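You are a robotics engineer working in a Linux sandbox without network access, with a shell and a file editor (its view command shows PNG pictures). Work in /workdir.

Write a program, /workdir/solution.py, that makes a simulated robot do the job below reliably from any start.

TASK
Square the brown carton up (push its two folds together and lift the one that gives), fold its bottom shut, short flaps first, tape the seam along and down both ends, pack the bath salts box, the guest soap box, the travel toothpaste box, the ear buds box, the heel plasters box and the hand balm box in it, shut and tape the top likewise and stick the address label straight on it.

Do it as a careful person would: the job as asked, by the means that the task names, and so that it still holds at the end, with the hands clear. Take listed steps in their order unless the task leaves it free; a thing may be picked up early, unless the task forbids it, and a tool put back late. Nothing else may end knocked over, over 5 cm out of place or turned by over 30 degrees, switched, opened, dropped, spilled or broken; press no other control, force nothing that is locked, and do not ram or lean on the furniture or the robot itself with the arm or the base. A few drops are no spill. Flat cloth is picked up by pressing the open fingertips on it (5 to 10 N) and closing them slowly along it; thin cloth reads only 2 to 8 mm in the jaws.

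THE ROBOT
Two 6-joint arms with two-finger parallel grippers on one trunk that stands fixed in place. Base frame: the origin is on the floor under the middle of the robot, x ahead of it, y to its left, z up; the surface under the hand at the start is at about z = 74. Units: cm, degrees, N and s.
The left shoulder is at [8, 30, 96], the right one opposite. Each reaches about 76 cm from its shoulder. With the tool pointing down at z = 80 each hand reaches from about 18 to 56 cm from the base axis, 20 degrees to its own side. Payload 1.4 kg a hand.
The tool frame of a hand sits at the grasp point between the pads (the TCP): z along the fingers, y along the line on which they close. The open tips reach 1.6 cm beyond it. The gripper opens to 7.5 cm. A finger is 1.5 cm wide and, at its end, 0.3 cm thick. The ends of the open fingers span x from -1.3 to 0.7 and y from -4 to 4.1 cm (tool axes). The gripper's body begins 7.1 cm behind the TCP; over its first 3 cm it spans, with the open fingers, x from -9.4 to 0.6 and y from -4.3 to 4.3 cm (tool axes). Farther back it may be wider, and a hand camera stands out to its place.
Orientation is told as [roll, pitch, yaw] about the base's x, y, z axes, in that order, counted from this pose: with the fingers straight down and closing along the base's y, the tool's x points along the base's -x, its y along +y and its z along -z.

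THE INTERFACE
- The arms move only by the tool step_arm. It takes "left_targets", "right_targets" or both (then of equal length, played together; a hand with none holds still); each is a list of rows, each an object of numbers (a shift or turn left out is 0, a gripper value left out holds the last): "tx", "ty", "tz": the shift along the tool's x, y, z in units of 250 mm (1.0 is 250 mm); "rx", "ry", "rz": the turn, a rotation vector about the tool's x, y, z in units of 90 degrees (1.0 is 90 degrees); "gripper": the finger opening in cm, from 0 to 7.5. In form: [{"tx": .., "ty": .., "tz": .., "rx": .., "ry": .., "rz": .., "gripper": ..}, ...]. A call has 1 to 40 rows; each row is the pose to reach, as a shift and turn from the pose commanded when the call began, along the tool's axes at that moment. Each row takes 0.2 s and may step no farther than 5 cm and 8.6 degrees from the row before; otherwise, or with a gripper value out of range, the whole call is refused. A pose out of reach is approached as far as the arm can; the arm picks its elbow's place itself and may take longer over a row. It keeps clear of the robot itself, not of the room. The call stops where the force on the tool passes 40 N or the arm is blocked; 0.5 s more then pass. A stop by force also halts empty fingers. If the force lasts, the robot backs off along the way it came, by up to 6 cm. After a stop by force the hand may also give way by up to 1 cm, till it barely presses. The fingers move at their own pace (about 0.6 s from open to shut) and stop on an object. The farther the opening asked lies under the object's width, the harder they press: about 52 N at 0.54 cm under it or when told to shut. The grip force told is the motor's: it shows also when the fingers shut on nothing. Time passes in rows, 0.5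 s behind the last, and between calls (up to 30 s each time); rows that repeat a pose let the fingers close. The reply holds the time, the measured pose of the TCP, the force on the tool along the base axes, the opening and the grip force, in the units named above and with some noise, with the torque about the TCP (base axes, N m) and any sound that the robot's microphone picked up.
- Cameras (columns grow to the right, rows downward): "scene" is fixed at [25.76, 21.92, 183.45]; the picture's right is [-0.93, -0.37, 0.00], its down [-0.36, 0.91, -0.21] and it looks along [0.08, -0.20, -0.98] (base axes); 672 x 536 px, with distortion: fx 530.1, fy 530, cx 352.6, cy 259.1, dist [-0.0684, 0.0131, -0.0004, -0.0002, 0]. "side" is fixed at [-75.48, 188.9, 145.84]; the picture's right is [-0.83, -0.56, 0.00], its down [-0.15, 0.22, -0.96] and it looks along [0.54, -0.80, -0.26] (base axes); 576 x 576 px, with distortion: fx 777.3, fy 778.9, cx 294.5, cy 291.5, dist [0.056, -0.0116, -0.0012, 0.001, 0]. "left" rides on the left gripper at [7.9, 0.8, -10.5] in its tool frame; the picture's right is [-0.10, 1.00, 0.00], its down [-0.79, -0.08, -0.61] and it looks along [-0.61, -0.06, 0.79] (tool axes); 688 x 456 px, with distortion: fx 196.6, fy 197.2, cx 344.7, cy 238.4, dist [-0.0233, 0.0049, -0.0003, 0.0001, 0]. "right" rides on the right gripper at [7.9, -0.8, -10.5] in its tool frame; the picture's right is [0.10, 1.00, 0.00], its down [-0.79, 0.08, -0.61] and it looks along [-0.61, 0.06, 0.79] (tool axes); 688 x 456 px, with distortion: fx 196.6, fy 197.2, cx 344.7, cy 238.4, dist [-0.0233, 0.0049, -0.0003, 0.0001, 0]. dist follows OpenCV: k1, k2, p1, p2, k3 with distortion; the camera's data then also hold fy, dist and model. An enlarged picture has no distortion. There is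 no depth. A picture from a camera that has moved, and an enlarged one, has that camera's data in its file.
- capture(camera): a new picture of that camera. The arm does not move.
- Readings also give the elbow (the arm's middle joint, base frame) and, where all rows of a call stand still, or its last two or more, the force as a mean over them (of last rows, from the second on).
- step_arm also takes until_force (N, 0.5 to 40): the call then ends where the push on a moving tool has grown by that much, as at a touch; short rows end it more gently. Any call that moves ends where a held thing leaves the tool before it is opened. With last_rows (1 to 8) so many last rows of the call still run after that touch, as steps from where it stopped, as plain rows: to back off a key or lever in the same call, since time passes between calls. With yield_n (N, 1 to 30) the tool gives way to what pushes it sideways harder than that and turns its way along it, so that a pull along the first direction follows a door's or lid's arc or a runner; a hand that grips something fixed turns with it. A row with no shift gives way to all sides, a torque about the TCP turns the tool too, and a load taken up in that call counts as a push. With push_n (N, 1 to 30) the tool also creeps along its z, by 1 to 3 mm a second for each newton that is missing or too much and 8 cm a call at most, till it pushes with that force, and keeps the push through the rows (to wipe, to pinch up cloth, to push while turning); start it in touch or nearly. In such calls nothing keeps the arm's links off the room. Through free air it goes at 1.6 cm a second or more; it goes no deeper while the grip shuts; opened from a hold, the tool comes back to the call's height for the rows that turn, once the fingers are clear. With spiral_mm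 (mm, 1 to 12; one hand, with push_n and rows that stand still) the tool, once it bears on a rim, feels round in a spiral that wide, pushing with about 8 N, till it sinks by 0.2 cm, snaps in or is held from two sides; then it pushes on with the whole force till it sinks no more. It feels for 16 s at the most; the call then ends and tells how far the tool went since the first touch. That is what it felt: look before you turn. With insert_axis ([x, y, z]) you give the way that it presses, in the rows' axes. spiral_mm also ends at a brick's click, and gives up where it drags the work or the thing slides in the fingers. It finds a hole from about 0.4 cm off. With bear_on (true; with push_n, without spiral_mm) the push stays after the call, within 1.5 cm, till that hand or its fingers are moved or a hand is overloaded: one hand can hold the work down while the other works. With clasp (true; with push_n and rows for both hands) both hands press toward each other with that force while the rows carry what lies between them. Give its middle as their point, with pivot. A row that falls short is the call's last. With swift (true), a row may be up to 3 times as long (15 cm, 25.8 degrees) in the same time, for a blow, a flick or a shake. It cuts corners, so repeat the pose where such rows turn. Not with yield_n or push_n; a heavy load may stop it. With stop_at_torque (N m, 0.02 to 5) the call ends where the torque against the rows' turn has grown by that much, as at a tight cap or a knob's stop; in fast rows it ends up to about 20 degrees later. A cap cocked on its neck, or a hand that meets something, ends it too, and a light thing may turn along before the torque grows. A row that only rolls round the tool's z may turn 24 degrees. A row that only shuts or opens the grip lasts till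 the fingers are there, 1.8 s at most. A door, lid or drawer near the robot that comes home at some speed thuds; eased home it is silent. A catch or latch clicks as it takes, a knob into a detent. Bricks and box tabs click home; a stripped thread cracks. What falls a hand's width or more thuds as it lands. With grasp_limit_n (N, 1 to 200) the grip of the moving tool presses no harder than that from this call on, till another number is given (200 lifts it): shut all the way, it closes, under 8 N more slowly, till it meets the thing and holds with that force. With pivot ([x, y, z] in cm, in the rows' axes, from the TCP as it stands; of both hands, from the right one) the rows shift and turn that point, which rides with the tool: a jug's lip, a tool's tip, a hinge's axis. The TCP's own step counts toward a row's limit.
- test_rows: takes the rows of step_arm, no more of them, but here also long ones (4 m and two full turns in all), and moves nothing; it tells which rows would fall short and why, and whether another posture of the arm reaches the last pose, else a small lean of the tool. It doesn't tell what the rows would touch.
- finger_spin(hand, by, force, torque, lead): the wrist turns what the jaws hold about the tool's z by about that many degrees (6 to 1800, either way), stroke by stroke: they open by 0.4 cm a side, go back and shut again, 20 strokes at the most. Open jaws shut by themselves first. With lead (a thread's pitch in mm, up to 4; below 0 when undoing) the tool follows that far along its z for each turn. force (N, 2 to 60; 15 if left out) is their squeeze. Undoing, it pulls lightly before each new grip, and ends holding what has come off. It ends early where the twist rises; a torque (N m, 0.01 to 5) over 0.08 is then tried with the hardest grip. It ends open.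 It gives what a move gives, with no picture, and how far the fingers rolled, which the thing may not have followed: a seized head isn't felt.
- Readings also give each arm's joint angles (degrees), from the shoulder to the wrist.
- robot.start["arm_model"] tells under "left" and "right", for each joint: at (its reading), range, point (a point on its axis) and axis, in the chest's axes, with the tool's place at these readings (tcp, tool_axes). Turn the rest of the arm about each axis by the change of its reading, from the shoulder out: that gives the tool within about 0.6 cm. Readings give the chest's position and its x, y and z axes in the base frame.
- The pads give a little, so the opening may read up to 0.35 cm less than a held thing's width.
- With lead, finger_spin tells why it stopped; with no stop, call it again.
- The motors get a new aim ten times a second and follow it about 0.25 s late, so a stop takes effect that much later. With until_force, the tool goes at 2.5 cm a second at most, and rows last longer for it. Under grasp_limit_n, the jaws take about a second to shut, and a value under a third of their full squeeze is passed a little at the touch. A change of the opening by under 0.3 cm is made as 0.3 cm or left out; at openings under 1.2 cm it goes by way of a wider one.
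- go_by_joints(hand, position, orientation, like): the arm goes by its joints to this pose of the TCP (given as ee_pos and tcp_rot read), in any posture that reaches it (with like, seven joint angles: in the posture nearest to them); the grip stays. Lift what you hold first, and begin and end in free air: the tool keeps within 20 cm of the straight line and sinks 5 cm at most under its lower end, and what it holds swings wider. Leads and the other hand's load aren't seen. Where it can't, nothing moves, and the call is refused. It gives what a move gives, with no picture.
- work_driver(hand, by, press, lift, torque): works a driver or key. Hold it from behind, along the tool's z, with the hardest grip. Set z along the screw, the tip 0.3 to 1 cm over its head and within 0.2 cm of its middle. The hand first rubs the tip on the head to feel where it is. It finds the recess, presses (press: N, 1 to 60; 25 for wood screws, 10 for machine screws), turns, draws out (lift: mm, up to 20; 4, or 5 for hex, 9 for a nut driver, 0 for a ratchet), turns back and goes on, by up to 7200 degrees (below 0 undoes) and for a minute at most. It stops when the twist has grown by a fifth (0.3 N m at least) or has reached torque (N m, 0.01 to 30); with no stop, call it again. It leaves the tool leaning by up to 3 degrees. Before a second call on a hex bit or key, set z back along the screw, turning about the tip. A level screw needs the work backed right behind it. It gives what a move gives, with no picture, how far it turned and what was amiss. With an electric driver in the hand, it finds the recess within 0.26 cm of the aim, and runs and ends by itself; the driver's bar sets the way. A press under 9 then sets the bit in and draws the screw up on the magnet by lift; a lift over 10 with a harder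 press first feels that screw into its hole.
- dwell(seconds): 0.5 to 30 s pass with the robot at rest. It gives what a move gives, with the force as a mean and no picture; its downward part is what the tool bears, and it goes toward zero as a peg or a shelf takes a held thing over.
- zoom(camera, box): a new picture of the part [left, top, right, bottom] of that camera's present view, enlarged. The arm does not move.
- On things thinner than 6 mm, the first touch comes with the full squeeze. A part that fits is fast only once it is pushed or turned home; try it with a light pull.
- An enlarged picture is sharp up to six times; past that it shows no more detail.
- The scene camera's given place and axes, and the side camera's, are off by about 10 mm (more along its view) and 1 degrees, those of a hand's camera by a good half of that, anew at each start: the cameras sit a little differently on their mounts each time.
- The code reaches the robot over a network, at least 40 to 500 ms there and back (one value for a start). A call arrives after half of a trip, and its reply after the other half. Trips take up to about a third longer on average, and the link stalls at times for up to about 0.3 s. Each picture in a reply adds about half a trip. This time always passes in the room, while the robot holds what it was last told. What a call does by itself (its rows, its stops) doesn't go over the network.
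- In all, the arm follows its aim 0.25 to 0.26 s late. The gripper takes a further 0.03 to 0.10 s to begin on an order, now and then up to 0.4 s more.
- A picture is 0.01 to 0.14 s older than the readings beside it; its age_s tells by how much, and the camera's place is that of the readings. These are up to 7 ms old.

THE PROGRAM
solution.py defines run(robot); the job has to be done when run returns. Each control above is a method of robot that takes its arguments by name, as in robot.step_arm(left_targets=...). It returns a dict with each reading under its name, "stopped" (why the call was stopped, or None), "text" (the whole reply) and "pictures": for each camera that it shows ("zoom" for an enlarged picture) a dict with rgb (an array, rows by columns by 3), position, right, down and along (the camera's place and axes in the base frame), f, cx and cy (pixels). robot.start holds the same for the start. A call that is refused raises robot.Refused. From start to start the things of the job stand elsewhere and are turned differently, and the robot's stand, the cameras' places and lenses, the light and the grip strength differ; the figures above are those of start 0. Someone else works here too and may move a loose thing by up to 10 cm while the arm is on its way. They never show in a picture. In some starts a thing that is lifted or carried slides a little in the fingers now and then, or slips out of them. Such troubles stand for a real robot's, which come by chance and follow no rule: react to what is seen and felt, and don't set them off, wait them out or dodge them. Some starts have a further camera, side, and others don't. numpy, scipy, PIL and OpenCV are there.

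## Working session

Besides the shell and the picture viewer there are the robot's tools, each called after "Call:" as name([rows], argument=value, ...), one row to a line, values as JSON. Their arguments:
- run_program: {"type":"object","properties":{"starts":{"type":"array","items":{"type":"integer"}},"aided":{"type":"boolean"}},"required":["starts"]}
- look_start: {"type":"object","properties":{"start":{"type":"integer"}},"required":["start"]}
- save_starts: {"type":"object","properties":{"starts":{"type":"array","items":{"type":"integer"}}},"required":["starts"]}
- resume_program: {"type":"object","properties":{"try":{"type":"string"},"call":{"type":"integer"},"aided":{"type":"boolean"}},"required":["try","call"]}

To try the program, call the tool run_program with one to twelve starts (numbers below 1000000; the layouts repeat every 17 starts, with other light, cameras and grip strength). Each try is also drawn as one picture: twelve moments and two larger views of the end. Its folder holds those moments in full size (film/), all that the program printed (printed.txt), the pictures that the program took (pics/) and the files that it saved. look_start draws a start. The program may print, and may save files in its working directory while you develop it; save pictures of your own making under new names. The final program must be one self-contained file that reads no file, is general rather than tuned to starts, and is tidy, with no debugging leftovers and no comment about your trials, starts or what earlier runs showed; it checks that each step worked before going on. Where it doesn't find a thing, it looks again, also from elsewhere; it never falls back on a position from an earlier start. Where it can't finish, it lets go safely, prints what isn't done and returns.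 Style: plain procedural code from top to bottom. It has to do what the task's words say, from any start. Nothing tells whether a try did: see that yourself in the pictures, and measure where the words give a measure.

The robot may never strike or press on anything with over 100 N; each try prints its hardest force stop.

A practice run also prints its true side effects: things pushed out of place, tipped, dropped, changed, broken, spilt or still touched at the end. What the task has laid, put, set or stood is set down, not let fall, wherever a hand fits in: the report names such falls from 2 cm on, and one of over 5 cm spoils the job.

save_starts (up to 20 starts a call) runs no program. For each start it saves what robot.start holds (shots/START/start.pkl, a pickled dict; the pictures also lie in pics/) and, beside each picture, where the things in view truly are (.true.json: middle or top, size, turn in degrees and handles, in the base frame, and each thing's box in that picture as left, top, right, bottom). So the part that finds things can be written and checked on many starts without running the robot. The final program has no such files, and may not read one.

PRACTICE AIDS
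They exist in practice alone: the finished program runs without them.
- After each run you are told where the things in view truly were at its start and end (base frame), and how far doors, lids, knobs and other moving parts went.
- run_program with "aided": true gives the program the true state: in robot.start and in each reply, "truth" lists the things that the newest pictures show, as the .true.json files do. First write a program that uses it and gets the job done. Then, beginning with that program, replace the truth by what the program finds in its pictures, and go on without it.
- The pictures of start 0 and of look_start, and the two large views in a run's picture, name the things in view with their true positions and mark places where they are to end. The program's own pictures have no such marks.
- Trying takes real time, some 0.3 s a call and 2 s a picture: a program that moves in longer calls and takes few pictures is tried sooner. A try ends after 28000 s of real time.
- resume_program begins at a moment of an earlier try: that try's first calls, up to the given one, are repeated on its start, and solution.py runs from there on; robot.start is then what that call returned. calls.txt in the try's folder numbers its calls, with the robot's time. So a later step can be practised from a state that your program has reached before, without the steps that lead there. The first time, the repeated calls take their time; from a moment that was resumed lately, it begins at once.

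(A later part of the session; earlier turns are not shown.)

```bash
cd /workdir; cat src/job.py src/square.py
```

```text
# ---------------------------------------------------------------- the job

def keep_watch():
    """Look anew at whatever no longer seems to lie where it was."""
    view = shoot("scene")[0]
    for name in ("gun", *SLOTS):
        if name in S.pose and name not in S.packed:
            quality, in_sight = likeness([without_others(view, name)], name)[:, 0]
            if in_sight > 0.3 and quality < 0.38:
                relocate(name)


def clear_table():
    for _ in range(2):
        keep_watch()
        for name in sorted(SLOTS, key=lambda name: -abs(S.pose[name][0][1] + 7)):
            clear_away(name)


def facing_up():
    """1 if the carton's top is up, -1 if its bottom is, 0 if it lies on a wall."""
    return round(S.pose["carton"][1][2, 2])


def stand_upside_down():
    if facing_up() == 0:
        raise_carton("bottom", UPSIDE_DOWN_SPOTS)
        stand_by("left")
        track()
    require(facing_up() == -1, "the carton does not stand on its top")


def set_square():
    carry_by_short_flaps("bottom", spot_pose(UPSIDE_DOWN_SPOTS[0], "bottom"))
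    stand_by(*HANDS)
    track()
    require(abs(S.shear - 90) < 9, "the carton is not square")


def fold_long_flaps(end):
    if not shut_enough(end):
        slide_carton(end, seam_spot(end))
        break_long_flaps(end)
    look_at_flaps(LONG_FACES, end)
    require(shut_enough(end), "the long flaps stand too far open")


def turn_over():
    if facing_up() == -1:
        lay_on_side(LYING_SPOTS)
        stand_by("right")
        track()
    if facing_up() == 0:
        raise_carton("top", UPRIGHT_SPOTS)
        stand_by("left")
        track()
    require(facing_up() == 1, "the carton does not stand upright")
    slide_carton("top", spot_pose(PACKING_SPOT, "top"))


def shut_short_top_flaps():
    for name in SLOTS:
        forget(name)
    fold_short_flaps("top")


def put_label_on():
    if "feeder" not in S.blocks:
        take_label()
    if "left" in S.held:
        stick_label()
    check_label()


STEPS = [("find the things", survey), ("lay the tape gun ready", turn_gun), ("make room", clear_table), ("square the carton up", square_up),
         ("stand the carton on its top", stand_upside_down), ("set the carton square", set_square),
         ("fold the short bottom flaps", fold_short_flaps, "bottom"), ("fold the long bottom flaps", fold_long_flaps, "bottom"),
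         ("tape the bottom", tape_seam, "bottom"), ("turn the carton over", turn_over),
         *((f"pack the {name}", pack_box, name) for name in SLOTS),
         ("fold the short top flaps", shut_short_top_flaps), ("fold the long top flaps", fold_long_flaps, "top"),
         ("tape the top", tape_seam, "top"), ("stick the label on", put_label_on), ("put the tape gun back", return_gun)]


def release(hand):
    """After a mishap: note what has slipped out of a hand, let go of a pinched flap and draw the hand back."""
    if S.held.get(hand, "label") != "label" and gap(hand) < 1.2:
        empty_hand(hand)
        fingers(**{hand: 3.0}, grasp_limit_n=200)
    elif hand not in S.held and S.now[hand + "_grip_force"] > 5 and gap(hand) > 0.1:
        fingers(**{hand: min(gap(hand) + 2.5, 7.5)}, grasp_limit_n=200)
    if clearance(moved(riding(hand), where(hand)), room()) < 2.5:
        draw_back(hand)


def put_back(hand):
    """Set what a hand holds down where it was taken from, and stand by."""
    name = S.held.get(hand)
    if name == "gun":
        lay_gun(S.former[name])
    elif name in SLOTS:
        set_box_down(hand, S.taken_at, S.former[name])
    stand_by(hand)


def take_stock():
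    if "seen" in vars(S):
        track()
        for name in ("gun", *SLOTS):
            if name not in S.pose and name not in S.packed:
                search(name)
        keep_watch()


def worked(step, *details):
    try:
        step(*details)
        return True
    except Exception as trouble:
        dbg(trouble_text(trouble))
        print(f"Trouble: {trouble}")
        return False


def recover():
    for step, *details in [(rest, 1.0)] + [(step, hand) for step in (release, put_back) for hand in HANDS] + [(take_stock,)]:
        worked(step, *details)


def attempt(step, *details):
    """Do a step; after a mishap, get the hands free, look at things anew and try again."""
    for _ in range(4):
        if worked(step, *details):
            return True
        recover()
    return False


def run(robot):
    begin(robot)
    begin_seeing()
    for k, (_, step, *details) in enumerate(STEPS):
        if not attempt(step, *details):
            print("Not done: " + "; ".join(what for what, *_ in STEPS[k:]))
            if "home" in vars(S) and step is not return_gun:
                attempt(return_gun)
            return
    print("The parcel is packed, taped and labelled.")


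# ---------------------------------------------------------------- squaring the carton up

# For each angle between the walls: the push along the diagonal, the pushes down on the left and the right fold, the
# right fingers' tilt toward the carton, the height of the left fingertips, and how far the carton has slid along.
SQUARING = np.array([(9, 18, 6, 0, 15, 0.2, 0), (15, 20, 6, 0, 15, 0.2, 0), (21, 20, 6, 0, 15, 0.2, 0), (30, 18, 6, 0, 14, 0.2, 0),
                     (50, 11, 4, 0, 10, 0.2, 0), (70, 7, 2, 0, 4, 0.4, 0), (88, 5, 0, 0, 0, 0.9, 1), (105, 4, 0, 2, -5, 0.6, 1),
                     (120, 3, 0, 6, -8, 0.6, 1)])
SPRING_BACK = ((130, 7), (138, 6), (125, 4), (110, 2), (95, 1), (85, 0))
PRYING = ((9, 13), (9, 16), (9, 19), (12, 23), (20, 24), (28, 21), (36, 18), (40, 16))
FINGER_BACK, FINGER_SLOPE = vec(-1.3, 0, 1.6), vec(-0.7, 0, -1)


def flat_place(pose):
    """Where the lying carton's lower wall has its middle, and its heading."""
    return point_of(pose, wall_frame("front", S.shear)[0]) * (1, 1, 0) + TABLE * Z, heading_of(pose[1][:, 0])


def note_flat(place, heading, shear):
    R = flat_axes(heading)
    note_carton((place + WALL / 2 * Z - R @ wall_frame("front", shear)[0], R), shear)


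def squaring_place():
    return vec(47.5, np.clip(flat_place(S.pose["carton"])[0][1], -3, 3), TABLE), -90.0


def at_folds(place, heading, angle, push, left_down=5.0, down=0.0, tilt=15.0, height=0.2, leans=(8.0, 10.0), out=0.0, roll=None):
    """The hands' poses at the two folds. The right fold lies under the sloping back of the fingers and rises with them.

    With a roll, the left hand is open and the edge of its outer pad bears on the lower layer of the card alone."""
    along, frame, (c, s) = toward(heading), turn(Z, heading + 90), cos_sin(angle)
    left = place - (11 + out + 0.35 * s) * along + height * Z
    right = place + (11 + out + 15 * c + 0.35 * s) * along + (15 * s + (0.4 if roll else 0.7)) * Z
    way, up_the_slope = unit(left - right), 0.6 + angle / 40 if roll else 1.4
    left_axes = frame @ (rpy(-roll, 8 - leans[0], 0) if roll else rpy(-30 - max(angle - 60, 0) / 3, -leans[0], 0))
    right_axes = frame @ turn(X, tilt) @ turn(Y, -leans[1] - 0.3 * min(angle, 70)) @ TOOL_DOWN @ turn(Z, -90)
    return {"left": placed(left, left_axes, TIP + 3.75 * bool(roll) * Y, -push * way * (1, 1, 0) - left_down * Z),
            "right": placed(right, right_axes, FINGER_BACK + up_the_slope * FINGER_SLOPE, push * way - down * Z)}


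def reach_for_folds(**style):
    """The hands' leans that suit the carton's place best, and their poses just outside the folds."""
    options = np.arange(-22.0, 45, 6)
    leans, outside = [], {}
    for hand in HANDS:
        poses = [at_folds(*flat_place(S.pose["carton"]), S.shear, 0, 4, leans=(lean, lean), out=1.6, **style)[hand] for lean in options]
        margins = [min(margin(hand, pose[:2], riding(hand), room(*CARTON_PARTS)[1:]), slack(hand, shifted(pose, 4 * Z)) / 6, 2.5) for pose in poses]
        k = np.argmax(margins - abs(options - 8) / 30)
        dbg('folds', hand, options[k], margins[k])
        leans.append(options[k])
        outside[hand] = poses[k]
    return np.array(leans), outside


def move_both(rows, **options):
    move(**{hand: [row[hand] for row in rows] for hand in HANDS}, **options)


def raised(row, by):
    return {hand: shifted(pose[:2], by * Z) for hand, pose in row.items()}


def take_by_folds(**style):
    """Take the lying carton between the fingertips and slide it to where it is squared; gives that place and heading."""
    fingers(left=7.5 * ("roll" in style), right=0)
    for hand, pose in raised(reach_for_folds(**style)[1], 4).items():
        go(hand, pose)
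    stayed("carton")
    (place, heading), target = flat_place(S.pose["carton"]), squaring_place()
    leans, outside = reach_for_folds(**style)
    move_both([raised(outside, 3), outside], step=0.8, hold=1)
    move_both([at_folds(place + t * (target[0] - place), heading + t * wrap(target[1] - heading), S.shear, push * (1 - S.shear / 100),
                        leans=leans + t * ((8, 10) - leans), **style)
               for t, push in ((0, 0), (0, 6), (0, 11), (0.25, 11), (0.5, 11), (0.75, 11), (1, 11))], step=0.9, swing=3.0)
    note_flat(*target, S.shear)
    dbg(fl('slid'))
    return target


def pry_open(roll, tilt, strength):
    """Push the folds of the flat carton together and lift the right one till the carton gapes."""
    place, heading = take_by_folds(roll=roll, tilt=tilt)

    def at(angle, push, down, out=0.0):
        return at_folds(place, heading, angle, push, down, tilt=tilt, out=out, roll=roll)

    for angle, push in PRYING:
        move_both([at(max(angle, S.shear), strength * push, 6)], step=1.0, hold=1)
        dbg(fl(angle))
    rest(3.0)
    move_both([at(28, 6, 3), at(20, 0, 1), at(18, 0, 0, 2.0), raised(at(18, 0, 0, 3.0), 5)], step=1.0)
    note_flat(place, heading, 12.0)


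def push_folds_together():
    """Push the folds together, lift the right one and lead it on well past square, since the creases spring back."""
    place, heading = take_by_folds()
    slide = max(place[1] + 3, 0) * toward(heading)
    rows = [at_folds(place + slid * slide, heading, *stage) for *stage, slid in SQUARING[SQUARING[:, 0] >= S.shear - 3]]
    move_both([row for row in rows for _ in range(2)], step=1.0)
    dbg(fl('pushed'))
    move([shifted(rows[-1]["left"][:2], 14 * unit(Z - toward(heading)))])
    rows = [at_folds(place + slide, heading, angle, 0, 0, down, -8)["right"] for angle, down in SPRING_BACK]
    move(right=[row for row in rows for _ in range(2)] + [shifted(rows[-1][:2], 5 * toward(heading) + 3 * Z)], step=1.0)
    note_flat(place + slide, heading, 88.0)


def square_up():
    track()
    for style in ((38, 12, 1.0), (43, 18, 1.1), (34, 6, 1.2)):
        if S.shear < 14:
            pry_open(*style)
            stand_by(*HANDS)
            track()
        if 5.5 < S.shear < 55:
            push_folds_together()
            stand_by(*HANDS)
            track()
        if S.shear >= 55:
            return
        clear_table()
    raise Trouble("the carton stays flat")
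```

```bash
cd /workdir; cat src/pack.py
```

```text
# ---------------------------------------------------------------- moving and packing the boxes

# Each box's slot, in the order of packing: x, y, the height of what lies under it, and its turn.
# Tall boxes stay near the middle, clear of the short flaps as these swing in.
SLOTS = {"heel plasters box": (7.0, 3.5, 0.0, 0), "travel toothpaste box": (-4.8, -3.1, 0.0, 0), "guest soap box": (6.5, -2.3, 0.0, 0),
         "bath salts box": (-1.1, 3.5, 0.0, 0), "hand balm box": (-0.7, -4.3, 2.8, 0), "ear buds box": (-0.5, 2.9, 4.0, 90)}
FLOOR, RELEASE_HEIGHT, BOX_SQUEEZE = -4.5, 1.2, 14


def box_size(name):
    return np.array(BOX_SIZES[name])


def box_block(name, pose):
    return block(pose[0], box_size(name) / 2, pose[1])


def box_balls(name):
    """Balls along a box's edges, in its own frame."""
    half = box_size(name) / 2 - 0.3
    steps = vec(*grid(np.linspace(-1, 1, 7), (-1, 0, 1), (-1, 1)))
    return np.array([(*(step * half), 0.3) for step in steps if (abs(step) == 1).sum() > 1])


def box_grips(name):
    """Ways to hold a box from above, in its own frame: anywhere along it, leaning, and across either side that fits."""
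    length, width, height = box_size(name)
    place, lean, yaw = grid(np.linspace(-1, 1, 7), range(-72, 73, 6), range(0, 360, 180 if length > 6 else 90))
    R = aim(yaw, lean)
    tip = toward(yaw) * (place * (np.where(yaw % 180, width, length) / 2 - 1.5))[:, None] + (height / 2 - 1.4) * Z
    return tip - R @ TIP, R


def grip_width(name, grip):
    return abs(grip[1][..., 1]) @ box_size(name)


def swayed(pose, grips, yaws, tilts):
    """The box's poses when it is turned a little about the grip, as the jaws will set it straight, and what that costs."""
    yaw, tilt = grid(yaws, tilts)
    across = axes_of(np.cross(grips[1][:, :, 1], Z), grips[1][:, :, 1], Z)[:, None]
    R = across @ turn(Z, yaw) @ turn(X, tilt) @ transposed(across)
    pivot = point_of(grips, TIP)[:, None] * (1, 1, 0)
    return compose(pose, (pivot - apply(R, pivot), R)), abs(yaw) / 45 + abs(tilt) / 25


def best_of_each(poses, scores):
    chosen = np.arange(len(scores)), scores.argmax(1)
    return pick(poses, chosen), scores[chosen]


def away_from(hand, place):
    return unit((place - arm_base(hand)) * (1, 1, 0))


def table_options(hand, name, pose, grips, yaws=(0,), tilts=(0,), without=()):
    """For each grip the hand's best pose at a box on the table, and its score."""
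    boxes, cost = swayed(pose, grips, yaws, tilts)
    poses = compose(boxes, (grips[0][:, None], grips[1][:, None]))
    local = hand_balls(7.5)
    margins = np.minimum.reduce([margin(hand, poses, local, room(name, *without)[1:]), slack(hand, shifted(poses, 4 * Z)) / 6 + 0.5,
                                 slack(hand, shifted(poses, away_from(hand, pose[0]))) / 6 + 0.5])
    fine = margins > -1
    balls = moved(local, pick(poses, fine))
    margins[fine] = np.minimum.reduce([margins[fine], 0.8 + clearance(balls, [TABLE_TOP]), 1.0 + 2 * clearance(balls, [box_block(name, pose)])])
    # Where the jaws meet the box askew, both have to land well short of its ends.
    seen = compose(invert(pose), poses)
    skew = np.minimum(abs(seen[1][..., :2, 1]).min(-1), 0.7)
    lengthwise = abs(np.cross(grips[1][:, :, 1], Z))
    to_end = (lengthwise * (box_size(name) / 2 - abs(point_of(grips, TIP)))).sum(-1)[:, None]
    short = 1.4 + grip_width(name, grips)[:, None] / 2 * skew / np.sqrt(1 - skew ** 2) - to_end
    return best_of_each(poses, np.minimum(margins, 1.5) - cost - 4 * np.maximum(short, 0))


def deck():
    """The open carton's frame for packing: at its floor, x to the robot's right."""
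    along = -seam_direction()
    return S.pose["carton"][0] + FLOOR * Z, axes_of(along, np.cross(Z, along), Z)


def slot_pose(name, above=0.0):
    x, y, z, yaw = SLOTS[name]
    return compose(deck(), (vec(x, y, z + above + box_size(name)[2] / 2), turn(Z, yaw)))


def shaft(*without):
    """The room's blocks, with the open carton's walls and flaps made thick outward."""
    rim = HIGH + FLAP - FLOOR
    walls = [block(side * (inner + 1.2) + rim / 2 * Z, (LONG + WIDE - inner + 1) * (1 - abs(side) - Z) + 1.2 * abs(side) + rim / 2 * Z)
             for axis, inner in ((X, LONG - WALL), (Y, WIDE - WALL)) for side in (axis, -axis)]
    return room(*CARTON_PARTS, *without) + blocks_at(deck(), walls)


def slot_options(name, grips):
    """For each grip the right hand's best pose to let go of a box in its slot, and its score."""
    boxes, cost = swayed(slot_pose(name, RELEASE_HEIGHT), grips, (0,), range(-24, 25, 3))
    poses = compose(boxes, (grips[0][:, None], grips[1][:, None]))
    margins = np.minimum(margin("right", poses, hand_balls(grip_width(name, grips).max() + 0.7), shaft(name)),
                         slack("right", shifted(poses, 5 * Z)) / 6 + 0.5)
    return best_of_each(poses, np.minimum(margins, 1.5) - 0.2 * cost - 0.03 * norm(grips[0][:, None, :2]))


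def take_box(hand, name, pose, grip):
    fingers(**{hand: 7.5})
    go(hand, shifted(pose, 4 * Z))
    pose = compose(seen_from(hand, name), pose)
    S.awkward.add(name)
    move(**{hand: [shifted(pose, 3 * Z), pose]}, step=1.0, hold=1)
    require(norm(falls_short(hand)) < 1.5, f"the hand does not get at the {name}")
    fingers(7, **{hand: 0}, grasp_limit_n=BOX_SQUEEZE)
    dbg('gap', gap(hand), grip_width(name, grip), falls_short(hand))
    require(abs(gap(hand) - grip_width(name, grip)) < 0.6, f"the fingers missed the {name}")
    S.awkward.discard(name)
    take_up(hand, name, grip, box_balls(name))
    S.taken_at = pose
    lift(4 * Z, hand, step=1.0)


def ease_of_taking(name, pose, *without):
    return max(table_options(hand, name, pose, box_grips(name), (0, -24, 24), (0, -12, 12), without)[1].max() for hand in HANDS)


def plan_drag(name):
    """The hand and its poses that best drag a box by one end, swinging it about the other or trailing it, and the box's new pose."""
    start, (length, width, height), plans = S.pose[name], box_size(name), []
    solid = room(name, *CARTON_PARTS * int(S.shear < 55))[1:]
    for end, swing in itertools.product((1, -1), (40, -40, 0)):
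        pivot, trail = -end * length / 2 * X, 6.0 * end * (swing == 0) * X
        boxes = [compose(start, (pivot - turn(Z, t * swing) @ pivot + t * trail, turn(Z, t * swing))) for t in np.linspace(0, 1, 5)]
        gain = ease_of_taking(name, boxes[-1], *CARTON_PARTS * int(S.shear < 55))
        # The fingertips bear behind the middle, or the box would tip.
        spot = point_of(start, vec(end * (length / 2 - 1.6), -np.sign(end * swing) * (width / 2 - 1.2), height / 2 + 0.5))
        for hand in HANDS:
            poses, margins = touches(hand, spot, Z, [box_block(name, start)], room(name), arm_now(other(hand)))
            grips = compose(invert(start), poses)
            margins = np.minimum.reduce([margins, margin(hand, compose(boxes[-1], grips), hand_balls(0), room(name))]
                                        + [slack(hand, shifted(compose(box, grips), 3 * Z + away_from(hand, spot))) / 6 + 0.5 for box in boxes[::4]])
            k = np.argmax(np.minimum(margins, 2.0) - poses[1][:, 2, 2])
            least = min(margins[k], clearance(moved(box_balls(name), boxes[-1]), solid) + 0.5, 1.2)
            plans.append((3 * least + gain if least > 0.2 else -99, hand, [compose(box, pick(grips, k)) for box in boxes], boxes[-1]))
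    dbg('drags', [(h[0], round(float(s), 1)) for s, h, *_ in plans])
    return max(plans, key=lambda plan: plan[0])


def drag_nearer(name):
    score, hand, path, target = plan_drag(name)
    require(score > -99, f"no hand reaches the {name}")
    dbg('drag', hand, score, desc(hand, path[0]), desc(hand, path[-1]), target[0], heading_of(target[1][:, 0]))
    fingers(**{hand: 0})
    go(hand, shifted(path[0], 3 * Z))
    seen = seen_from(hand, name)
    path = [compose(seen, pose) for pose in path]
    move(**{hand: path[:1] + [with_tip(pose, -4 * Z) for pose in path] + [path[-1], shifted(path[-1], 3 * Z)]}, step=0.7, swing=3.5)
    note(name, target)
    stand_by(hand)
    track()
    relocate(name)
    S.awkward.discard(name)


def make_takeable(name):
    relocate(name)
    for _ in range(2):
        if name in S.awkward or ease_of_taking(name, S.pose[name]) < 0.45:
            drag_nearer(name)


def plan_shift(name, targets):
    """The hand, grip, poses and target with which a box is best taken to one of some places on the table, and the score."""
    grips, plans = box_grips(name), []
    for hand in HANDS:
        takes, scores = table_options(hand, name, S.pose[name], grips, (0, -12, 12, -24, 24), (0, -12, 12, -24, 24))
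        best = np.argsort(0.1 * norm(grips[0][:, :2]) - scores)[:100]
        for (target, worth), half_turn in itertools.product(targets if scores.max() > -1.5 else (), (0, 180)):
            target = target[0], target[1] @ turn(Z, half_turn)
            sets, also = table_options(hand, name, target, pick(grips, best))
            total = scores[best] + worth + 0.3 * also + 3 * np.minimum(also, 0.5) - 0.1 * norm(grips[0][best, :2])
            k = total.argmax()
            plans.append((total[k], hand, pick(grips, best[k]), pick(takes, best[k]), pick(sets, k), target))
            dbg(plans.append(plans.pop() + (scores[best[k]], also[k], worth)))
    require(plans, f"no hand reaches the {name}")
    return max(plans, key=lambda plan: plan[0])


def set_box_down(hand, pose, target):
    go(hand, shifted(pose, 3 * Z))
    move(**{hand: [with_tip(pose, -1.5 * Z)]}, step=0.8, hold=1)
    let_go(hand, target, 7.5)
    lift(4 * Z, hand)
    stand_by(hand)


def shift_box(name, targets):
    _, hand, grip, taking, setting, target, *info = plan_shift(name, targets)
    dbg('shift', name, hand, np.array(info), desc(hand, taking), desc(hand, setting), target[0])
    take_box(hand, name, taking, grip)
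    set_box_down(hand, setting, target)
    relocate(name)


def lying(name, x, y, yaw):
    return vec(x, y, TABLE + box_size(name)[2] / 2), turn(Z, yaw)


def plan_packing(name, pose, grips, releases, scores):
    """The grip and the poses with which the right hand best takes a box from a pose to its slot, and what that loses."""
    plans = []
    for half_turn in (0, 180):
        takes, also = table_options("right", name, (pose[0], pose[1] @ turn(Z, half_turn)), grips)
        total = 3 * (scores - scores.max()) + np.minimum(also - 1.0, 0) + 1.0
        k = total.argmax()
        plans.append((total[k], pick(grips, k), pick(takes, k), pick(releases, k)))
    return max(plans, key=lambda plan: plan[0])


def slot_choices(name):
    grips = box_grips(name)
    releases, scores = slot_options(name, grips)
    best = np.argsort(-scores)[:30]
    return pick(grips, best), pick(releases, best), scores[best]


def staging_places(name, choices):
    places = [lying(name, *place) for place in zip(*grid((40, 44, 48), (3, 7, 11), range(0, 180, 20)))]
    places = [place for place in places if clearance(moved(box_balls(name), place), room(name)[1:]) > 1.5]
    return [(place, plan_packing(name, place, *choices)[0]) for place in places]


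def put_in_slot(name, release):
    """Lower the box that the right hand holds into its slot, also if it has slid in the fingers."""
    rim, planned = S.pose["carton"][0][2] + HIGH + FLAP, S.grip["right"]
    way_in = way_out("right", release, riding("right"), shaft(), Z, lambda pose: pose[0][2] > rim + 8)
    go("right", way_in[-1])
    look_in_hand("right")
    grip = S.grip["right"]
    if norm(grip[0] - planned[0]) > 0.7 or angle_between(grip[1], planned[1]) > 7:
        releases, scores = slot_options(name, (grip[0][None], grip[1][None]))
        dbg('slid', grip[0] - planned[0], angle_between(grip[1], planned[1]), scores[0])
        require(scores[0] > -0.5, f"the {name} has slid in the fingers")
        release = pick(releases, 0)
        way_in = way_out("right", release, riding("right"), shaft(), Z, lambda pose: pose[0][2] > rim + 8)
    move(right=way_in[::-1], step=1.0, swing=4.0, hold=1)
    dbg(contents(name), 'hand off', where('right')[0] - release[0])
    opening = gap("right") + 0.8
    let_go("right", slot_pose(name), opening)
    S.packed.add(name)
    dbg(contents(name))
    move(right=way_out("right", release, hand_balls(opening), shaft(name), Z, lambda pose: pose[0][2] > rim + 3)[1:], step=1.5)


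def pack_box(name):
    if name not in S.packed:
        make_takeable(name)
        choices = slot_choices(name)
        if plan_packing(name, S.pose[name], *choices)[0] < 0.5:
            shift_box(name, staging_places(name, choices))
        score, grip, taking, release = plan_packing(name, S.pose[name], *choices)
        dbg('pack', name, score, choices[2][0], grip[0], desc('right', taking), desc('right', release))
        take_box("right", name, taking, grip)
        put_in_slot(name, release)
        stand_by("right")
    track()
    dbg(contents())
    dbg(record('packed', name))


def work_area():
    """Blocks over the places that the carton, the gun and the hands will need."""
    area = [block((49, -8, TABLE), (17, 19, 6)), block((48, -9, TABLE), (26, 8, 6), turn(Z, -29)),
            block(PACKING_SPOT[0], (15, 12, 6), turn(Z, PACKING_SPOT[1])), block((44, 7, TABLE), (10, 10, 6))]
    start, end = flat_place(S.pose["carton"]), squaring_place()
    for t in (0, 0.5, 1) if S.shear < 55 else ():
        place, heading = start[0] + t * (end[0] - start[0]), start[1] + t * wrap(end[1] - start[1])
        area += [block(place + 7.5 * toward(heading), half, turn(Z, heading)) for half in ((19.5, 13.2, 6), (24.5, 8, 6))]
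    return area


def stays_in_reach(name, pose):
    """Whether a hand can take a box from this pose once the carton stands open for packing."""
    carton, shut = standing(*PACKING_SPOT[0][:2], PACKING_SPOT[1], "top"), {(face, "bottom"): 90.0 for face in SHORT_FACES + LONG_FACES}
    return supposing(carton, lambda: ease_of_taking(name, pose), shut) > 0.45


def free_places(name):
    """Poses for a box beside the work, where the table is seen to be bare, and what each is worth."""
    view, found = shoot("scene")[0], []
    for x, y in zip(*grid(range(20, 70, 4), range(-60, 61, 4))):
        hand = "left" if y > 0 else "right"
        pose = lying(name, x, y, heading_of(vec(x, y, 0) - arm_base(hand)))
        balls = moved(box_balls(name), pose)
        bare = colour_votes([view], vec(*np.meshgrid(x + np.arange(-4, 5), y + np.arange(-4, 5)), TABLE), "table")[..., 0].mean()
        free = min(clearance(balls, room(name)[1:]) - 2, clearance(balls, work_area()))
        if free > 0.5 and bare > 0.7 and x > S.near_edge + 2:
            found.append((pose, min(free, 3) / 3 - norm(pose[0] - S.pose[name][0]) / 50 - abs(norm(pose[0] - arm_base(hand)) - 48) / 30))
    return sorted(found, key=lambda one: -one[1])


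def clear_away(name):
    """Move a box aside if it lies in the way of the work, or would get out of reach behind it."""
    if clearance(moved(box_balls(name), S.pose[name]), work_area()) < 0 or not stays_in_reach(name, S.pose[name]):
        make_takeable(name)
        places = free_places(name)
        sides = [[place for place in places if place[0][0][1] * side > 0][:6] for side in SIDE.values()]
        shift_box(name, [place for place in sides[0] + sides[1] if stays_in_reach(name, place[0])])
```

```bash
cd /workdir; cat src/motion.py
```

```text
# ---------------------------------------------------------------- moving the arms

class State:
    """What the program knows: the robot, its last readings and what has been measured."""


S = State()


class Trouble(Exception):
    """A step did not work."""


def require(condition, complaint):
    if not condition:
        raise Trouble(complaint)


def begin(robot):
    S.robot = robot
    S.now = robot.start
    S.flaw = {hand: np.zeros(18) for hand in HANDS}
    S.sent = {hand: read_pose(hand) for hand in HANDS}
    S.lead = {hand: np.zeros(6) for hand in HANDS}
    S.unsure, S.packed, S.awkward = set(), set(), set()
    S.goal, S.load, S.held, S.grip, S.carried, S.pose, S.blocks, S.flaps = ({} for _ in range(8))
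    S.shear = 2.0


def other(hand):
    return HANDS[hand == "left"]


def read_pose(hand):
    return np.array(S.now[hand + "_ee_pos"], float), rpy(*S.now[hand + "_tcp_rot"])


def sag(q):
    """How far the arm's weight bends the joints beyond their readings."""
    upper, fore, last = np.radians(np.moveaxis(np.cumsum(q[..., 1:4], -1), -1, 0))
    swing = np.radians(q[..., 4])
    return vec(0, 0.49 * np.sin(upper) + 0.37 * np.sin(fore - 0.24), 0, 0.64 * np.sin(last), 0.47 * np.cos(last) * np.sin(swing), 0)


def true_base(hand, flaw):
    """A flaw holds six joint offsets, the camera mount's shift and turn, and the arm base's; the base's told place
    makes up for most of what the offsets would shift a hand that points down."""
    return arm_base(hand) + flaw[12:15] + 0.43 * (flaw[2] + flaw[3]) * X, from_rotvec(np.radians(flaw[15:18] - 0.9 * Y))


def pose_at(hand, q, flaw=None):
    """Where the tool truly is at these joint readings."""
    flaw = S.flaw[hand] if flaw is None else flaw
    (p, R), (base, tilt) = forward(hand, q + sag(q) + flaw[:6]), true_base(hand, flaw)
    return base + (p - arm_base(hand)) @ tilt.T, tilt @ R


def joints_at(hand, pose):
    """The joint readings that put the tool truly at this pose."""
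    base, tilt = true_base(hand, S.flaw[hand])
    q = inverse(hand, arm_base(hand) + (pose[0] - base) @ tilt, tilt.T @ pose[1]) - S.flaw[hand][:6]
    return q - sag(q)


def wrench(push, lever):
    return np.r_[push, np.cross(lever, push) / 100]


def placed(point, R, offset, push=np.zeros(3)):
    """The pose that puts a point riding with the tool at a place, where it exerts a force."""
    return point - R @ offset, R, wrench(push, R @ offset)


def joints_to_send(hand, pose):
    """The joint angles to ask for a true pose; its third part, if any, is a force and torque to exert there."""
    q = joints_at(hand, pose)
    effort = pose[2] if len(pose) > 2 else np.zeros(6)
    if hand in S.load:
        weight, centre = S.load[hand]
        effort = effort + wrench(weight * Z, pose[1] @ centre)
    return q + np.degrees(jacobian(hand, q) @ effort / JOINT_STIFFNESS)


def joint_slack(q):
    """Degrees left before the nearest joint's end; below zero where a pose is out of reach."""
    return np.minimum(q - JOINT_LOW, JOINT_HIGH - q).min(-1)


def slack(hand, pose):
    return joint_slack(joints_at(hand, pose))


def where(hand):
    return pose_at(hand, inverse(hand, *read_pose(hand)))


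def aimed(hand):
    return S.goal.get(hand) or pose_at(hand, inverse(hand, *S.sent[hand]))


def falls_short(hand):
    return aimed(hand)[0] - where(hand)[0]


def gap(hand):
    return S.now[hand + "_finger_gap"]


def between(a, b, t):
    """The pose a fraction t of the way from pose a to pose b."""
    push = sum(share * pose[2] for share, pose in ((1 - t, a), (t, b)) if len(pose) > 2)
    return a[0] + t * (b[0] - a[0]), a[1] @ from_rotvec(t * rotvec(a[1].T @ b[1])), push + np.zeros(6)


def rows_between(pairs, step, swing):
    """How many rows it takes to get from the first to the second pose of all these pairs."""
    count = max(max(norm(b[0] - a[0]) / step, angle_between(a[1], b[1]) / swing) for a, b in pairs)
    return max(1, math.ceil(count - 1e-6))


def as_row(origin, pose):
    shift = origin[1].T @ (pose[0] - origin[0]) / 25.0
    spin = rotvec(origin[1].T @ pose[1]) / (math.pi / 2)
    return dict(zip(("tx", "ty", "tz", "rx", "ry", "rz"), map(float, (*shift, *spin))))


def move(left=None, right=None, step=2.0, swing=6.0, grip=None, hold=0, **options):
    """Lead the hands through lists of true poses.

    Each joint's aim runs ahead by what its friction would hold it back."""
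    paths = {hand: path for hand, path in (("left", left), ("right", right)) if path}
    require(paths and all(slack(hand, pose) > -4 for hand, path in paths.items() for pose in path), "a place is out of reach")
    last = {hand: aimed(hand) for hand in paths}
    joints = {hand: joints_to_send(hand, last[hand]) for hand in paths}
    rows = []
    for k in range(max(len(path) for path in paths.values())):
        goal = {hand: path[min(k, len(path) - 1)] for hand, path in paths.items()}
        count = rows_between([(forward(h, joints[h]), forward(h, joints_to_send(h, goal[h]))) for h in paths], step, swing)
        for i in range(count):
            rows.append({})
            for hand in paths:
                q = joints_to_send(hand, between(last[hand], goal[hand], (i + 1) / count))
                S.lead[hand] = np.clip(S.lead[hand] + 2 * (q - joints[hand]), -JOINT_LAG, JOINT_LAG)
                joints[hand], rows[-1][hand] = q, forward(hand, q + S.lead[hand])
        last = goal
    S.goal.update(last)
    play(rows + rows[-1:] * hold, grip, **options)


def play(rows, grip=None, **options):
    """Send rows of poses, as the motors read them, in as few calls as they allow."""
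    hands, queue = list(rows[0]), []
    for before, row in zip([S.sent] + rows, rows):
        count = rows_between([(before[hand], row[hand]) for hand in hands], 4.8, 8.3)
        queue += [{hand: between(before[hand], row[hand], (i + 1) / count)[:2] for hand in hands} for i in range(count)]
    while queue:
        part = list(itertools.takewhile(lambda row: all(angle_between(S.sent[h][1], row[h][1]) < 150 for h in hands), queue[:40]))
        queue = queue[len(part):]
        call = {hand + "_targets": [as_row(S.sent[hand], row[hand]) for row in part] for hand in hands}
        for hand, opening in (grip or {}).items():
            call[hand + "_targets"][0]["gripper"] = float(opening)
        S.now = S.robot.step_arm(**call, **options)
        misses = [float(cm) + float(degrees) / 4 for cm, degrees in re.findall(r"short by ([\d.]+) cm and ([\d.]+) deg", S.now["text"])]
        if misses:
            S.unsure.update(hands)
        if S.now["stopped"] or max(misses, default=0) > 2.5:
            for hand in hands:
                way = [S.sent[hand]] + [row[hand] for row in part]
                S.sent[hand] = read_pose(hand) if "the measured one" in S.now["text"] else nearest_on(way, read_pose(hand))
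                S.goal.pop(hand, None)
                S.unsure.add(hand)
            raise Trouble("a move was stopped")
        S.sent.update(part[-1])


def reset_aim(hand):
    """After a stop it is not known just where the motors aim; in free air, tell them anew."""
    p, R = S.sent[hand]
    angles = Rotation.from_matrix(R @ TOOL_DOWN).as_euler("xyz", degrees=True)
    try:
        S.now = S.robot.go_by_joints(hand=hand, position=list(map(float, p)), orientation=list(map(float, angles)))
        S.unsure.discard(hand)
    except S.robot.Refused:
        pass


def nearest_on(path, pose):
    """The pose on a path that lies nearest to the given one."""
    options = [between(a, b, t)[:2] for a, b in zip(path, path[1:]) for t in np.linspace(0, 1, 11)]
    return min(options, key=lambda o: norm(o[0] - pose[0]) + 0.1 * angle_between(o[1], pose[1]))


def fingers(rows=4, **openings):
    options = {key: openings.pop(key) for key in list(openings) if key not in HANDS}
    play([{hand: S.sent[hand] for hand in openings}] * rows, openings, **options)


def rest(seconds=0.5):
    S.now = S.robot.dwell(seconds=seconds)


def settle(tolerance=0.15, **goals):
    """Make up for what the soft joints fall short of these poses, in free air."""
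    for _ in range(3):
        paths = {}
        for hand, goal in goals.items():
            p, R = where(hand)
            if norm(goal[0] - p) > tolerance or angle_between(goal[1], R) > 6 * tolerance:
                sent = aimed(hand)
                paths[hand] = [(sent[0] + 0.7 * (goal[0] - p), from_rotvec(0.7 * rotvec(goal[1] @ R.T)) @ sent[1])]
        if not paths:
            return
        move(**paths)
```

```bash
cd /workdir; cut -c1-260 runs/104_start0/log.txt | head -70
```

```text
64 ca93 le92 gu77 la91 he81 tr86 gu93 ba86 ha92 ea89
bath  0.1,0.1,-0|carto 0.2,0.0,0|ear b 0.1,-0.0,0|guest 0.1,0.1,-0|gun 0.2,-0.1,-0|hand  0.0,-0.1,0|heel  0.1,0.1,-0|label 0.2,0.2,1|trave 0.1,-0.0,-0
DONE find the things cpu 18 == checkpoint 01 at call 64 t=171.9
64 first_good 1 3.7
64 gun to [ 43.  -55.   76.9] 35.0
65 SEEN  moved 0.2
69 SEEN gun 0.1,0.0,-0 moved 0.1
81 SEEN gun -0.1,0.1,-1 moved 0.1
DONE lay the tape gun ready cpu 1 == checkpoint 02 at call 81 t=219.0
84 SEEN trave 0.0,0.1,-0 moved 0.2
85 shift travel toothpaste box left [1.5 1.5 0.1] (hd -26 lean 36 q [11.  9. 10.]) (hd 20 lean 36 q [ 5.  1. -0.]) [56.  48.  75.4]
88 seen from left 79.6 [ 0.1 -0.3 -0.1] 0.2
90 gap 3.3 3.4 [0.2 0.2 0. ]
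98 SEEN trave 0.0,0.0,-0 moved 0.6
101 SEEN ear b -0.0,0.1,0 moved 0.2
102 shift ear buds box left [1.5 1.  0.1] (hd -39 lean 36 q [31. 11. 12.]) (hd -10 lean 36 q [17.  1. -1.]) [64.  20.  75.9]
106 seen from left 79.6 [ 0.2 -0.2 -0.1] 0.1
108 gap 4.7 4.8 [0.1 0.1 0.2]
118 SEEN ear b 0.0,0.1,1 moved 0.8
DONE make room cpu 6 == checkpoint 03 at call 119 t=284.7
122 TRACK true [43.7 -1.9 74.6] hd -59 up [ 0. -1. -0.] th 2  | prior (0.1,0.0,-0.0) hd -0.2 sh 0  | seen (-0.0,0.1,0.2) hd -0.2 sh 2  0.87
123 folds left 8.0 1.2
123 folds right 8.0 1.8
129 TRACK true [43.7 -1.9 74.6] hd -59 up [-0. -1. -0.] th 2  | prior (-0.0,0.1,0.2) hd -0.2 sh 2  | seen (0.0,0.1,0.1) hd -0.1 sh 1  0.96
129 folds left 14.0 1.4
129 folds right 8.0 1.7
131 slid th=2.0  [41.3, 6.9, 74.2] -74.0 0
132 9 th=2.0  [41.8, 6.6, 74.2] -76.0 0
133 9 th=2.0  [41.7, 6.4, 74.2] -76.0 0
134 9 th=2.0  [41.7, 6.4, 74.2] -76.0 0
135 12 th=2.0  [41.7, 6.4, 74.2] -76.0 0
136 20 th=2.0  [41.7, 6.4, 74.2] -76.0 0
137 28 th=2.0  [41.7, 6.4, 74.2] -76.0 0
138 36 th=2.0  [41.7, 6.4, 74.2] -76.0 0
139 40 th=2.0  [41.7, 6.5, 74.2] -76.0 0
147 TRACK true [45.4  4.1 74.6] hd -74 up [-0. -1. -0.] th 2  | prior (2.1,-8.5,1.3) hd -16.3 sh 10  | seen (0.0,0.1,0.2) hd -0.4 sh 1  0.94
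151 SEEN guest 0.1,0.2,-0 moved 0.1
152 shift guest soap box left [1.5 1.5 0.3] (hd 174 lean 12 q [44.  1. -0.]) (hd -175 lean 12 q [40.  0. -1.]) [28.  32.  75.5]
155 seen from left 16.7 [-3.8  1.4 -1.6] 1.3
161 SEEN guest 0.2,-0.1,-1 moved 9.0
161 TROUBLE Trouble('the guest soap box has moved') @ square_up:1806 > clear_table:2594 > clear_away:2507 > shift_box:2399 > take_box:2309 > seen_from:1309 > stayed:1294 > require:191  th=2.0  [43.3, 11.3, 74.2] -74.0 0
Trouble: the guest soap box has moved
167 TRACK true [45.4  4.1 74.6] hd -74 up [-0. -1. -0.] th 2  | prior (0.0,0.1,0.2) hd -0.4 sh 1  | seen (0.0,0.1,0.2) hd -0.4 sh 1  0.96
171 TRACK true [45.4  4.1 74.6] hd -74 up [-0. -1. -0.] th 2  | prior (0.0,0.1,0.2) hd -0.4 sh 1  | seen (0.0,0.1,0.2) hd -0.4 sh 1  0.95
172 folds left 44.0 -0.1
172 folds right 8.0 2.5
179 TRACK true [45.4  4.1 74.6] hd -74 up [-0. -1. -0.] th 2  | prior (0.0,0.1,0.2) hd -0.4 sh 1  | seen (0.1,0.1,0.1) hd -0.1 sh 1  0.96
179 folds left 44.0 -0.1
179 folds right 8.0 2.5
  [call 181 step_arm: stopped in row 3 (left hand): the force on the tool passed its limit a F [-1.4, 0.5, 2.2] [-0.7, 0.3, -0.1]]
181 TROUBLE Trouble('a move was stopped') @ square_up:1797 > pry_open:1767 > take_by_folds:1757 > move_both:1741 > move:322 > play:347  th=2.0  [43.3, 11.3, 74.2] -74.0 0
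Trouble: a move was stopped
192 TRACK true [45.4  4.1 74.6] hd -74 up [-0. -1.  0.] th 2  | prior (0.1,0.1,0.1) hd -0.0 sh 1  | seen (0.0,0.1,0.2) hd -0.3 sh 1  0.95
196 TRACK true [45.4  4.1 74.6] hd -74 up [-0. -1.  0.] th 2  | prior (0.0,0.1,0.2) hd -0.3 sh 1  | seen (0.0,0.1,0.2) hd -0.3 sh 1  0.94
197 folds left 44.0 -0.1
197 folds right 8.0 2.5
204 TRACK true [45.4  4.1 74.6] hd -74 up [-0. -1. -0.] th 2  | prior (0.0,0.1,0.2) hd -0.3 sh 1  | seen (0.1,0.1,0.1) hd -0.1 sh 1  0.97
204 folds left 44.0 -0.1
204 folds right 8.0 2.5
  [call 206 step_arm: stopped in row 3 (left hand): the force on the tool passed its limit a F [-1.1, 0.1, 2.3] [-0.3, 1.7, -0.6]]
206 TROUBLE Trouble('a move was stopped') @ square_up:1797 > pry_open:1767 > take_by_folds:1757 > move_both:1741 > move:322 > play:347  th=2.0  [43.3, 11.3, 74.2] -74.0 0
Trouble: a move was stopped
217 TRACK true [45.4  4.1 74.6] hd -74 up [-0. -1.  0.] th 2  | prior (0.1,0.1,0.1) hd -0.1 sh 1  | seen (-0.0,0.1,0.2) hd -0.2 sh 2  0.89
221 TRACK true [45.4  4.1 74.6] hd -74 up [-0. -1.  0.] th 2  | prior (-0.0,0.1,0.2) hd -0.2 sh 2  | seen (-0.0,0.1,0.2) hd -0.2 sh 2  0.89
222 folds left 38.0 -0.3
222 folds right 8.0 2.5
228 TRACK true [45.4  4.1 74.6] hd -74 up [-0. -1. -0.] th 2  | prior (-0.0,0.1,0.2) hd -0.2 sh 2  | seen (0.0,0.1,0.1) hd -0.2 sh 0  0.93
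228 folds left 38.0 -0.3
228 folds right 8.0 2.5
  [call 230 step_arm: stopped in row 3 (left hand): the force on the tool passed its limit a F [-1.5, 0.0, 2.5] [0.4, 0.5, -0.1]]
```

```bash
cd /workdir; cat src/dev.py | head -200; ls runs/104_start0
```

```text
# ---------------------------------------------------------------- DEV harness
import pickle, os, traceback, time
from PIL import Image
np.set_printoptions(precision=2, suppress=True, linewidth=200, legacy="1.25")
cs = cos_sin


class Counter:
    def __init__(self, robot, n=0):
        self._r = robot; self.n = n; self.start = robot.start; self.Refused = robot.Refused
        self.truth = {}; self.union = {}
        self._t(robot.start)

    def _t(self, r):
        if r.get("truth"):
            self.truth = {k: t for k, t in self.truth.items() if "now" not in t}
        for t in r.get("truth") or []:
            self.truth[t["name"]] = self.union[t["name"]] = t

    def __getattr__(self, name):
        f = getattr(self._r, name)
        def call(**k):
            try:
                r = f(**k)
            finally:
                self.n += 1
            self._t(r)
            for key in r:
                if "sound" in key or "heard" in key: print(f"  [call {self.n} {key}: {r[key]}]")
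            if r.get("stopped"):
                print(f"  [call {self.n} {name}: {r['stopped'][:70]} F {r.get('left_ft_force')} {r.get('right_ft_force')}]")
            for l in r.get("text", "").split("\n"):
                if name != "test_rows" and any(w in l for w in ("short", "clear of", "reach")): print(f"  [call {self.n} text: {l[:250]}]")
            return r
        return call


def checkpoint(name):
    d = {k: v for k, v in S.__dict__.items() if k != "robot"}
    d["now"] = {k: v for k, v in S.now.items() if k not in ("pictures", "truth")}
    d.pop("debug", None)
    if "wide" in d: d["wide"] = {k: dict(p, rgb=np.zeros(p["rgb"].shape[:2] + (0,), np.uint8)) for k, p in S.wide.items()}
    pickle.dump((S.robot.n, d), open(f"ck_{name}.pkl", "wb"))
    print(f"== checkpoint {name} at call {S.robot.n} t={S.now['clock']}")


def dev_begin(robot, resume=None):
    if resume:
        n, d = pickle.loads(resume)
        S.__dict__.update(d)
        S.robot = Counter(robot, n)
        for k in ('carried', 'pose', 'blocks', 'flaps', 'held', 'grip'): S.__dict__.setdefault(k, {})
        S.__dict__.setdefault('unsure', set()); S.__dict__.setdefault('packed', set()); S.__dict__.setdefault('awkward', set())
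        S.__dict__.setdefault('lead', {h: np.zeros(6) for h in HANDS})
        S.load = {h: l for h, l in S.__dict__.get('load', {}).items() if l[0]}
    else:
        begin(Counter(robot)); S.flaps = {}


def show(tag="", hands=HANDS):
    for h in hands:
        p, R = where(h); a = aimed(h)
        print(f"{S.robot.n} {tag} {h[0]} tip={(p + R @ TIP).round(1)} lag={(a[0] - p).round(1)} F={force(h).round(0)} gap={gap(h)}".replace("  ", " "))


def project_dev(pic, P):
    A = np.array([pic["right"], pic["down"], pic["along"]])
    c = (np.atleast_2d(P) - pic["position"]) @ A.T
    x = c[:, :2] / c[:, 2:]
    if "dist" in pic:
        r2 = (x ** 2).sum(1, keepdims=True)
        x = x * (1 + pic["dist"][0] * r2 + pic["dist"][1] * r2 ** 2)
    return x * pic["f"] + [pic["cx"], pic["cy"]]


def snap(name, centre=None, size=40, cams=("scene", "side")):
    """Save enlarged pictures round a point."""
    ims = []
    for cam in cams:
        if cam in ("left", "right"):
            ims.append(S.robot.capture(camera=cam)["pictures"][cam]["rgb"]); continue
        if cam not in S.cams:
            continue
        c = S.cams[cam]
        u = project_dev(c, centre)[0]
        w = size / np.linalg.norm(np.array(centre) - c["position"]) * c["f"] / 2
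        H, W = c["shape"]
        u = np.clip(u, [w, w * 0.8], [W - w, H - w * 0.8])
        box = [int(max(0, u[0] - w)), int(max(0, u[1] - w * 0.8)), int(min(W, u[0] + w)), int(min(H, u[1] + w * 0.8))]
        ims.append(S.robot.zoom(camera=cam, box=box)["pictures"]["zoom"]["rgb"])
    ims = [cv2.resize(i, (int(i.shape[1] * 480 / i.shape[0]), 480), interpolation=cv2.INTER_AREA) for i in ims]
    Image.fromarray(np.hstack(ims)).save(f"s_{name}.png")


def dev_cams(robot):
    S.cams = {k: dict({a: b for a, b in p.items() if a != "rgb"}, shape=p["rgb"].shape[:2]) for k, p in robot.start["pictures"].items() if k in ("scene", "side")}


def close_up(name, hand, point, size):
    """Enlarged hand camera picture round a point."""
    c = S.robot.capture(camera=hand)["pictures"][hand]
    u = project_dev(c, point)[0]
    w = size / np.linalg.norm(np.array(point) - c["position"]) * c["f"] / 2
    H, W = c["rgb"].shape[:2]
    box = [int(max(0, u[0] - w)), int(max(0, u[1] - w * 0.75)), int(min(W, u[0] + w)), int(min(H, u[1] + w * 0.75))]
    try:
        z = S.robot.zoom(camera=hand, box=box)["pictures"]["zoom"]
    except Exception as e:
        print("zoom failed", box, e); z = c
    Image.fromarray(z["rgb"]).save(f"s_{name}.png")
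    return z


def theta(T):
    for k, t in T.items():
        if k.endswith("left wall") or k.endswith("right wall"): return t["now"]
        if k.endswith("back wall"): return round(180 - t["now"], 1)


def desc(hand, P):
    z = P[1][:, 2]
    return f"(hd {heading_of(z):.0f} lean {np.degrees(np.arccos(-z[2])):.0f} q {joints_at(hand, P)[3:].round(0)})"


def peek(name, hand, eye, target, size):
    """dev: hand camera close-up from a place"""
    cam = vec(7.9, 0.8 * SIDE[hand], -10.5)
    R = ORIENTATIONS[ORIENTATIONS @ unit(vec(0.05, 0, 1)) @ unit(target - eye) > 0.96]
    poses = eye - R @ cam, R
    m = margin(hand, poses, riding(hand), room(), body_balls(other(hand), where(other(hand)), riding(other(hand))))
    k = m.argmax(); print('peek', name, m[k].round(1))
    if m[k] > 0.3:
        go(hand, pick(poses, k)); close_up(name, hand, target, size)


NAMES = {'brown carton': 'carton', 'red tape gun': 'gun', 'address label': 'label', 'packing leaflet': 'leaflet'}


def errors(T=None, only=None):
    out = []
    for k, t in (T or S.robot.truth).items():
        n = NAMES.get(k, k)
        if n not in THINGS or only and n not in only: continue
        if n not in S.pose: out.append(n[:5] + ' MISSING'); continue
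        p, R = S.pose[n]
        if n == 'carton': p = point_of((p, R), wall_frame('front', S.shear)[0])
        e = p - t['centre']; out.append(f"{n[:5]} {e[0]:.1f},{e[1]:.1f},{wrap(heading_of(R[:,0])-t['yaw'],180 if 'box' in n else 360):.0f}")
    return '|'.join(sorted(out))


_make_view = make_view
REC = []


def make_view(camera, picture):
    """dev: keep every picture for offline work"""
    if REC is not None and hasattr(S.robot, 'n'):
        REC.append(dict(camera=camera, n=S.robot.n, pic=dict(picture, rgb=cv2.imencode('.png', picture['rgb'])[1]), now={k: v for k, v in S.now.items() if k not in ('pictures', 'truth', 'text')}))
    return _make_view(camera, picture)


def force(hand):
    return np.array(S.now[hand + "_ft_force"], float)


def dbg(*a):
    if not getattr(S, 'quiet', 0) and a != (None,):
        print(getattr(getattr(S, 'robot', None), 'n', ''), *[round(float(x), 1) if isinstance(x, (float, np.floating)) or isinstance(x, np.ndarray) and x.ndim == 0 else x.round(1) if isinstance(x, np.ndarray) else x for x in a])


CHEAT = set()


def flap_text(T):
    return " ".join("".join(w[0] for w in k.split()[2:4]) + f"={t['now']:.0f}" for k, t in sorted(T.items()) if 'now' in t and 'flap' in k and abs(t['now']) > 0.7)


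def fl(tag=''):
    T = S.robot.truth; c = T.get('brown carton', {})
    return f"{tag} th={theta(T)} {flap_text(T)} {c.get('centre')} {c.get('yaw')} {c.get('tilt')}"


def carton_truth(T):
    A = []; B = []; th = theta(T) or S.shear; flaps = {}
    if 'brown carton' in T: A.append(wall_frame('front', th)[0]); B.append(T['brown carton']['centre'])
    for w in SHORT_FACES + LONG_FACES:
        if f'brown carton {w} wall' in T: A.append(wall_frame(w, th)[0]); B.append(T[f'brown carton {w} wall']['centre'])
        for e in ENDS:
            t = T.get(f'brown carton {w} {e} flap')
            if t: A.append(flap_frame(w, e, 0, th)[0]); B.append(t['pivot']); flaps[w, e] = t['now']
    if 'brown carton inside' in T: A.append(wall_frame('front', th)[0] + vec(0, -7.675, -4.5)); B.append(T['brown carton inside']['top'])
    A = np.array(A); B = np.array(B)
    if len(A) < 3 or np.linalg.svd(A - A.mean(0))[1][1] < 2:
        return None
    R = Rotation.align_vectors(B - B.mean(0), A - A.mean(0))[0].as_matrix()
    return (B.mean(0) - R @ A.mean(0), R), th, flaps


calls.txt
ck_01.pkl
ck_02.pkl
ck_03.pkl
ck_end.pkl
film
film.png
log.txt
pics
printed.txt
rec_0065_relocate.pkl
rec_0069_relocate.pkl
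rec_0081_relocate.pkl
rec_0084_relocate.pkl
rec_0098_relocate.pkl
rec_0101_relocate.pkl
rec_0118_relocate.pkl
rec_0122_track.pkl
rec_0129_track.pkl
rec_0147_track.pkl
rec_0151_relocate.pkl
rec_0161_relocate.pkl
rec_0167_track.pkl
rec_0171_track.pkl
rec_0179_track.pkl
rec_0192_track.pkl
rec_0196_track.pkl
rec_0204_track.pkl
rec_0217_track.pkl
rec_0221_track.pkl
rec_0228_track.pkl
rec_0241_track.pkl
solution.py
```

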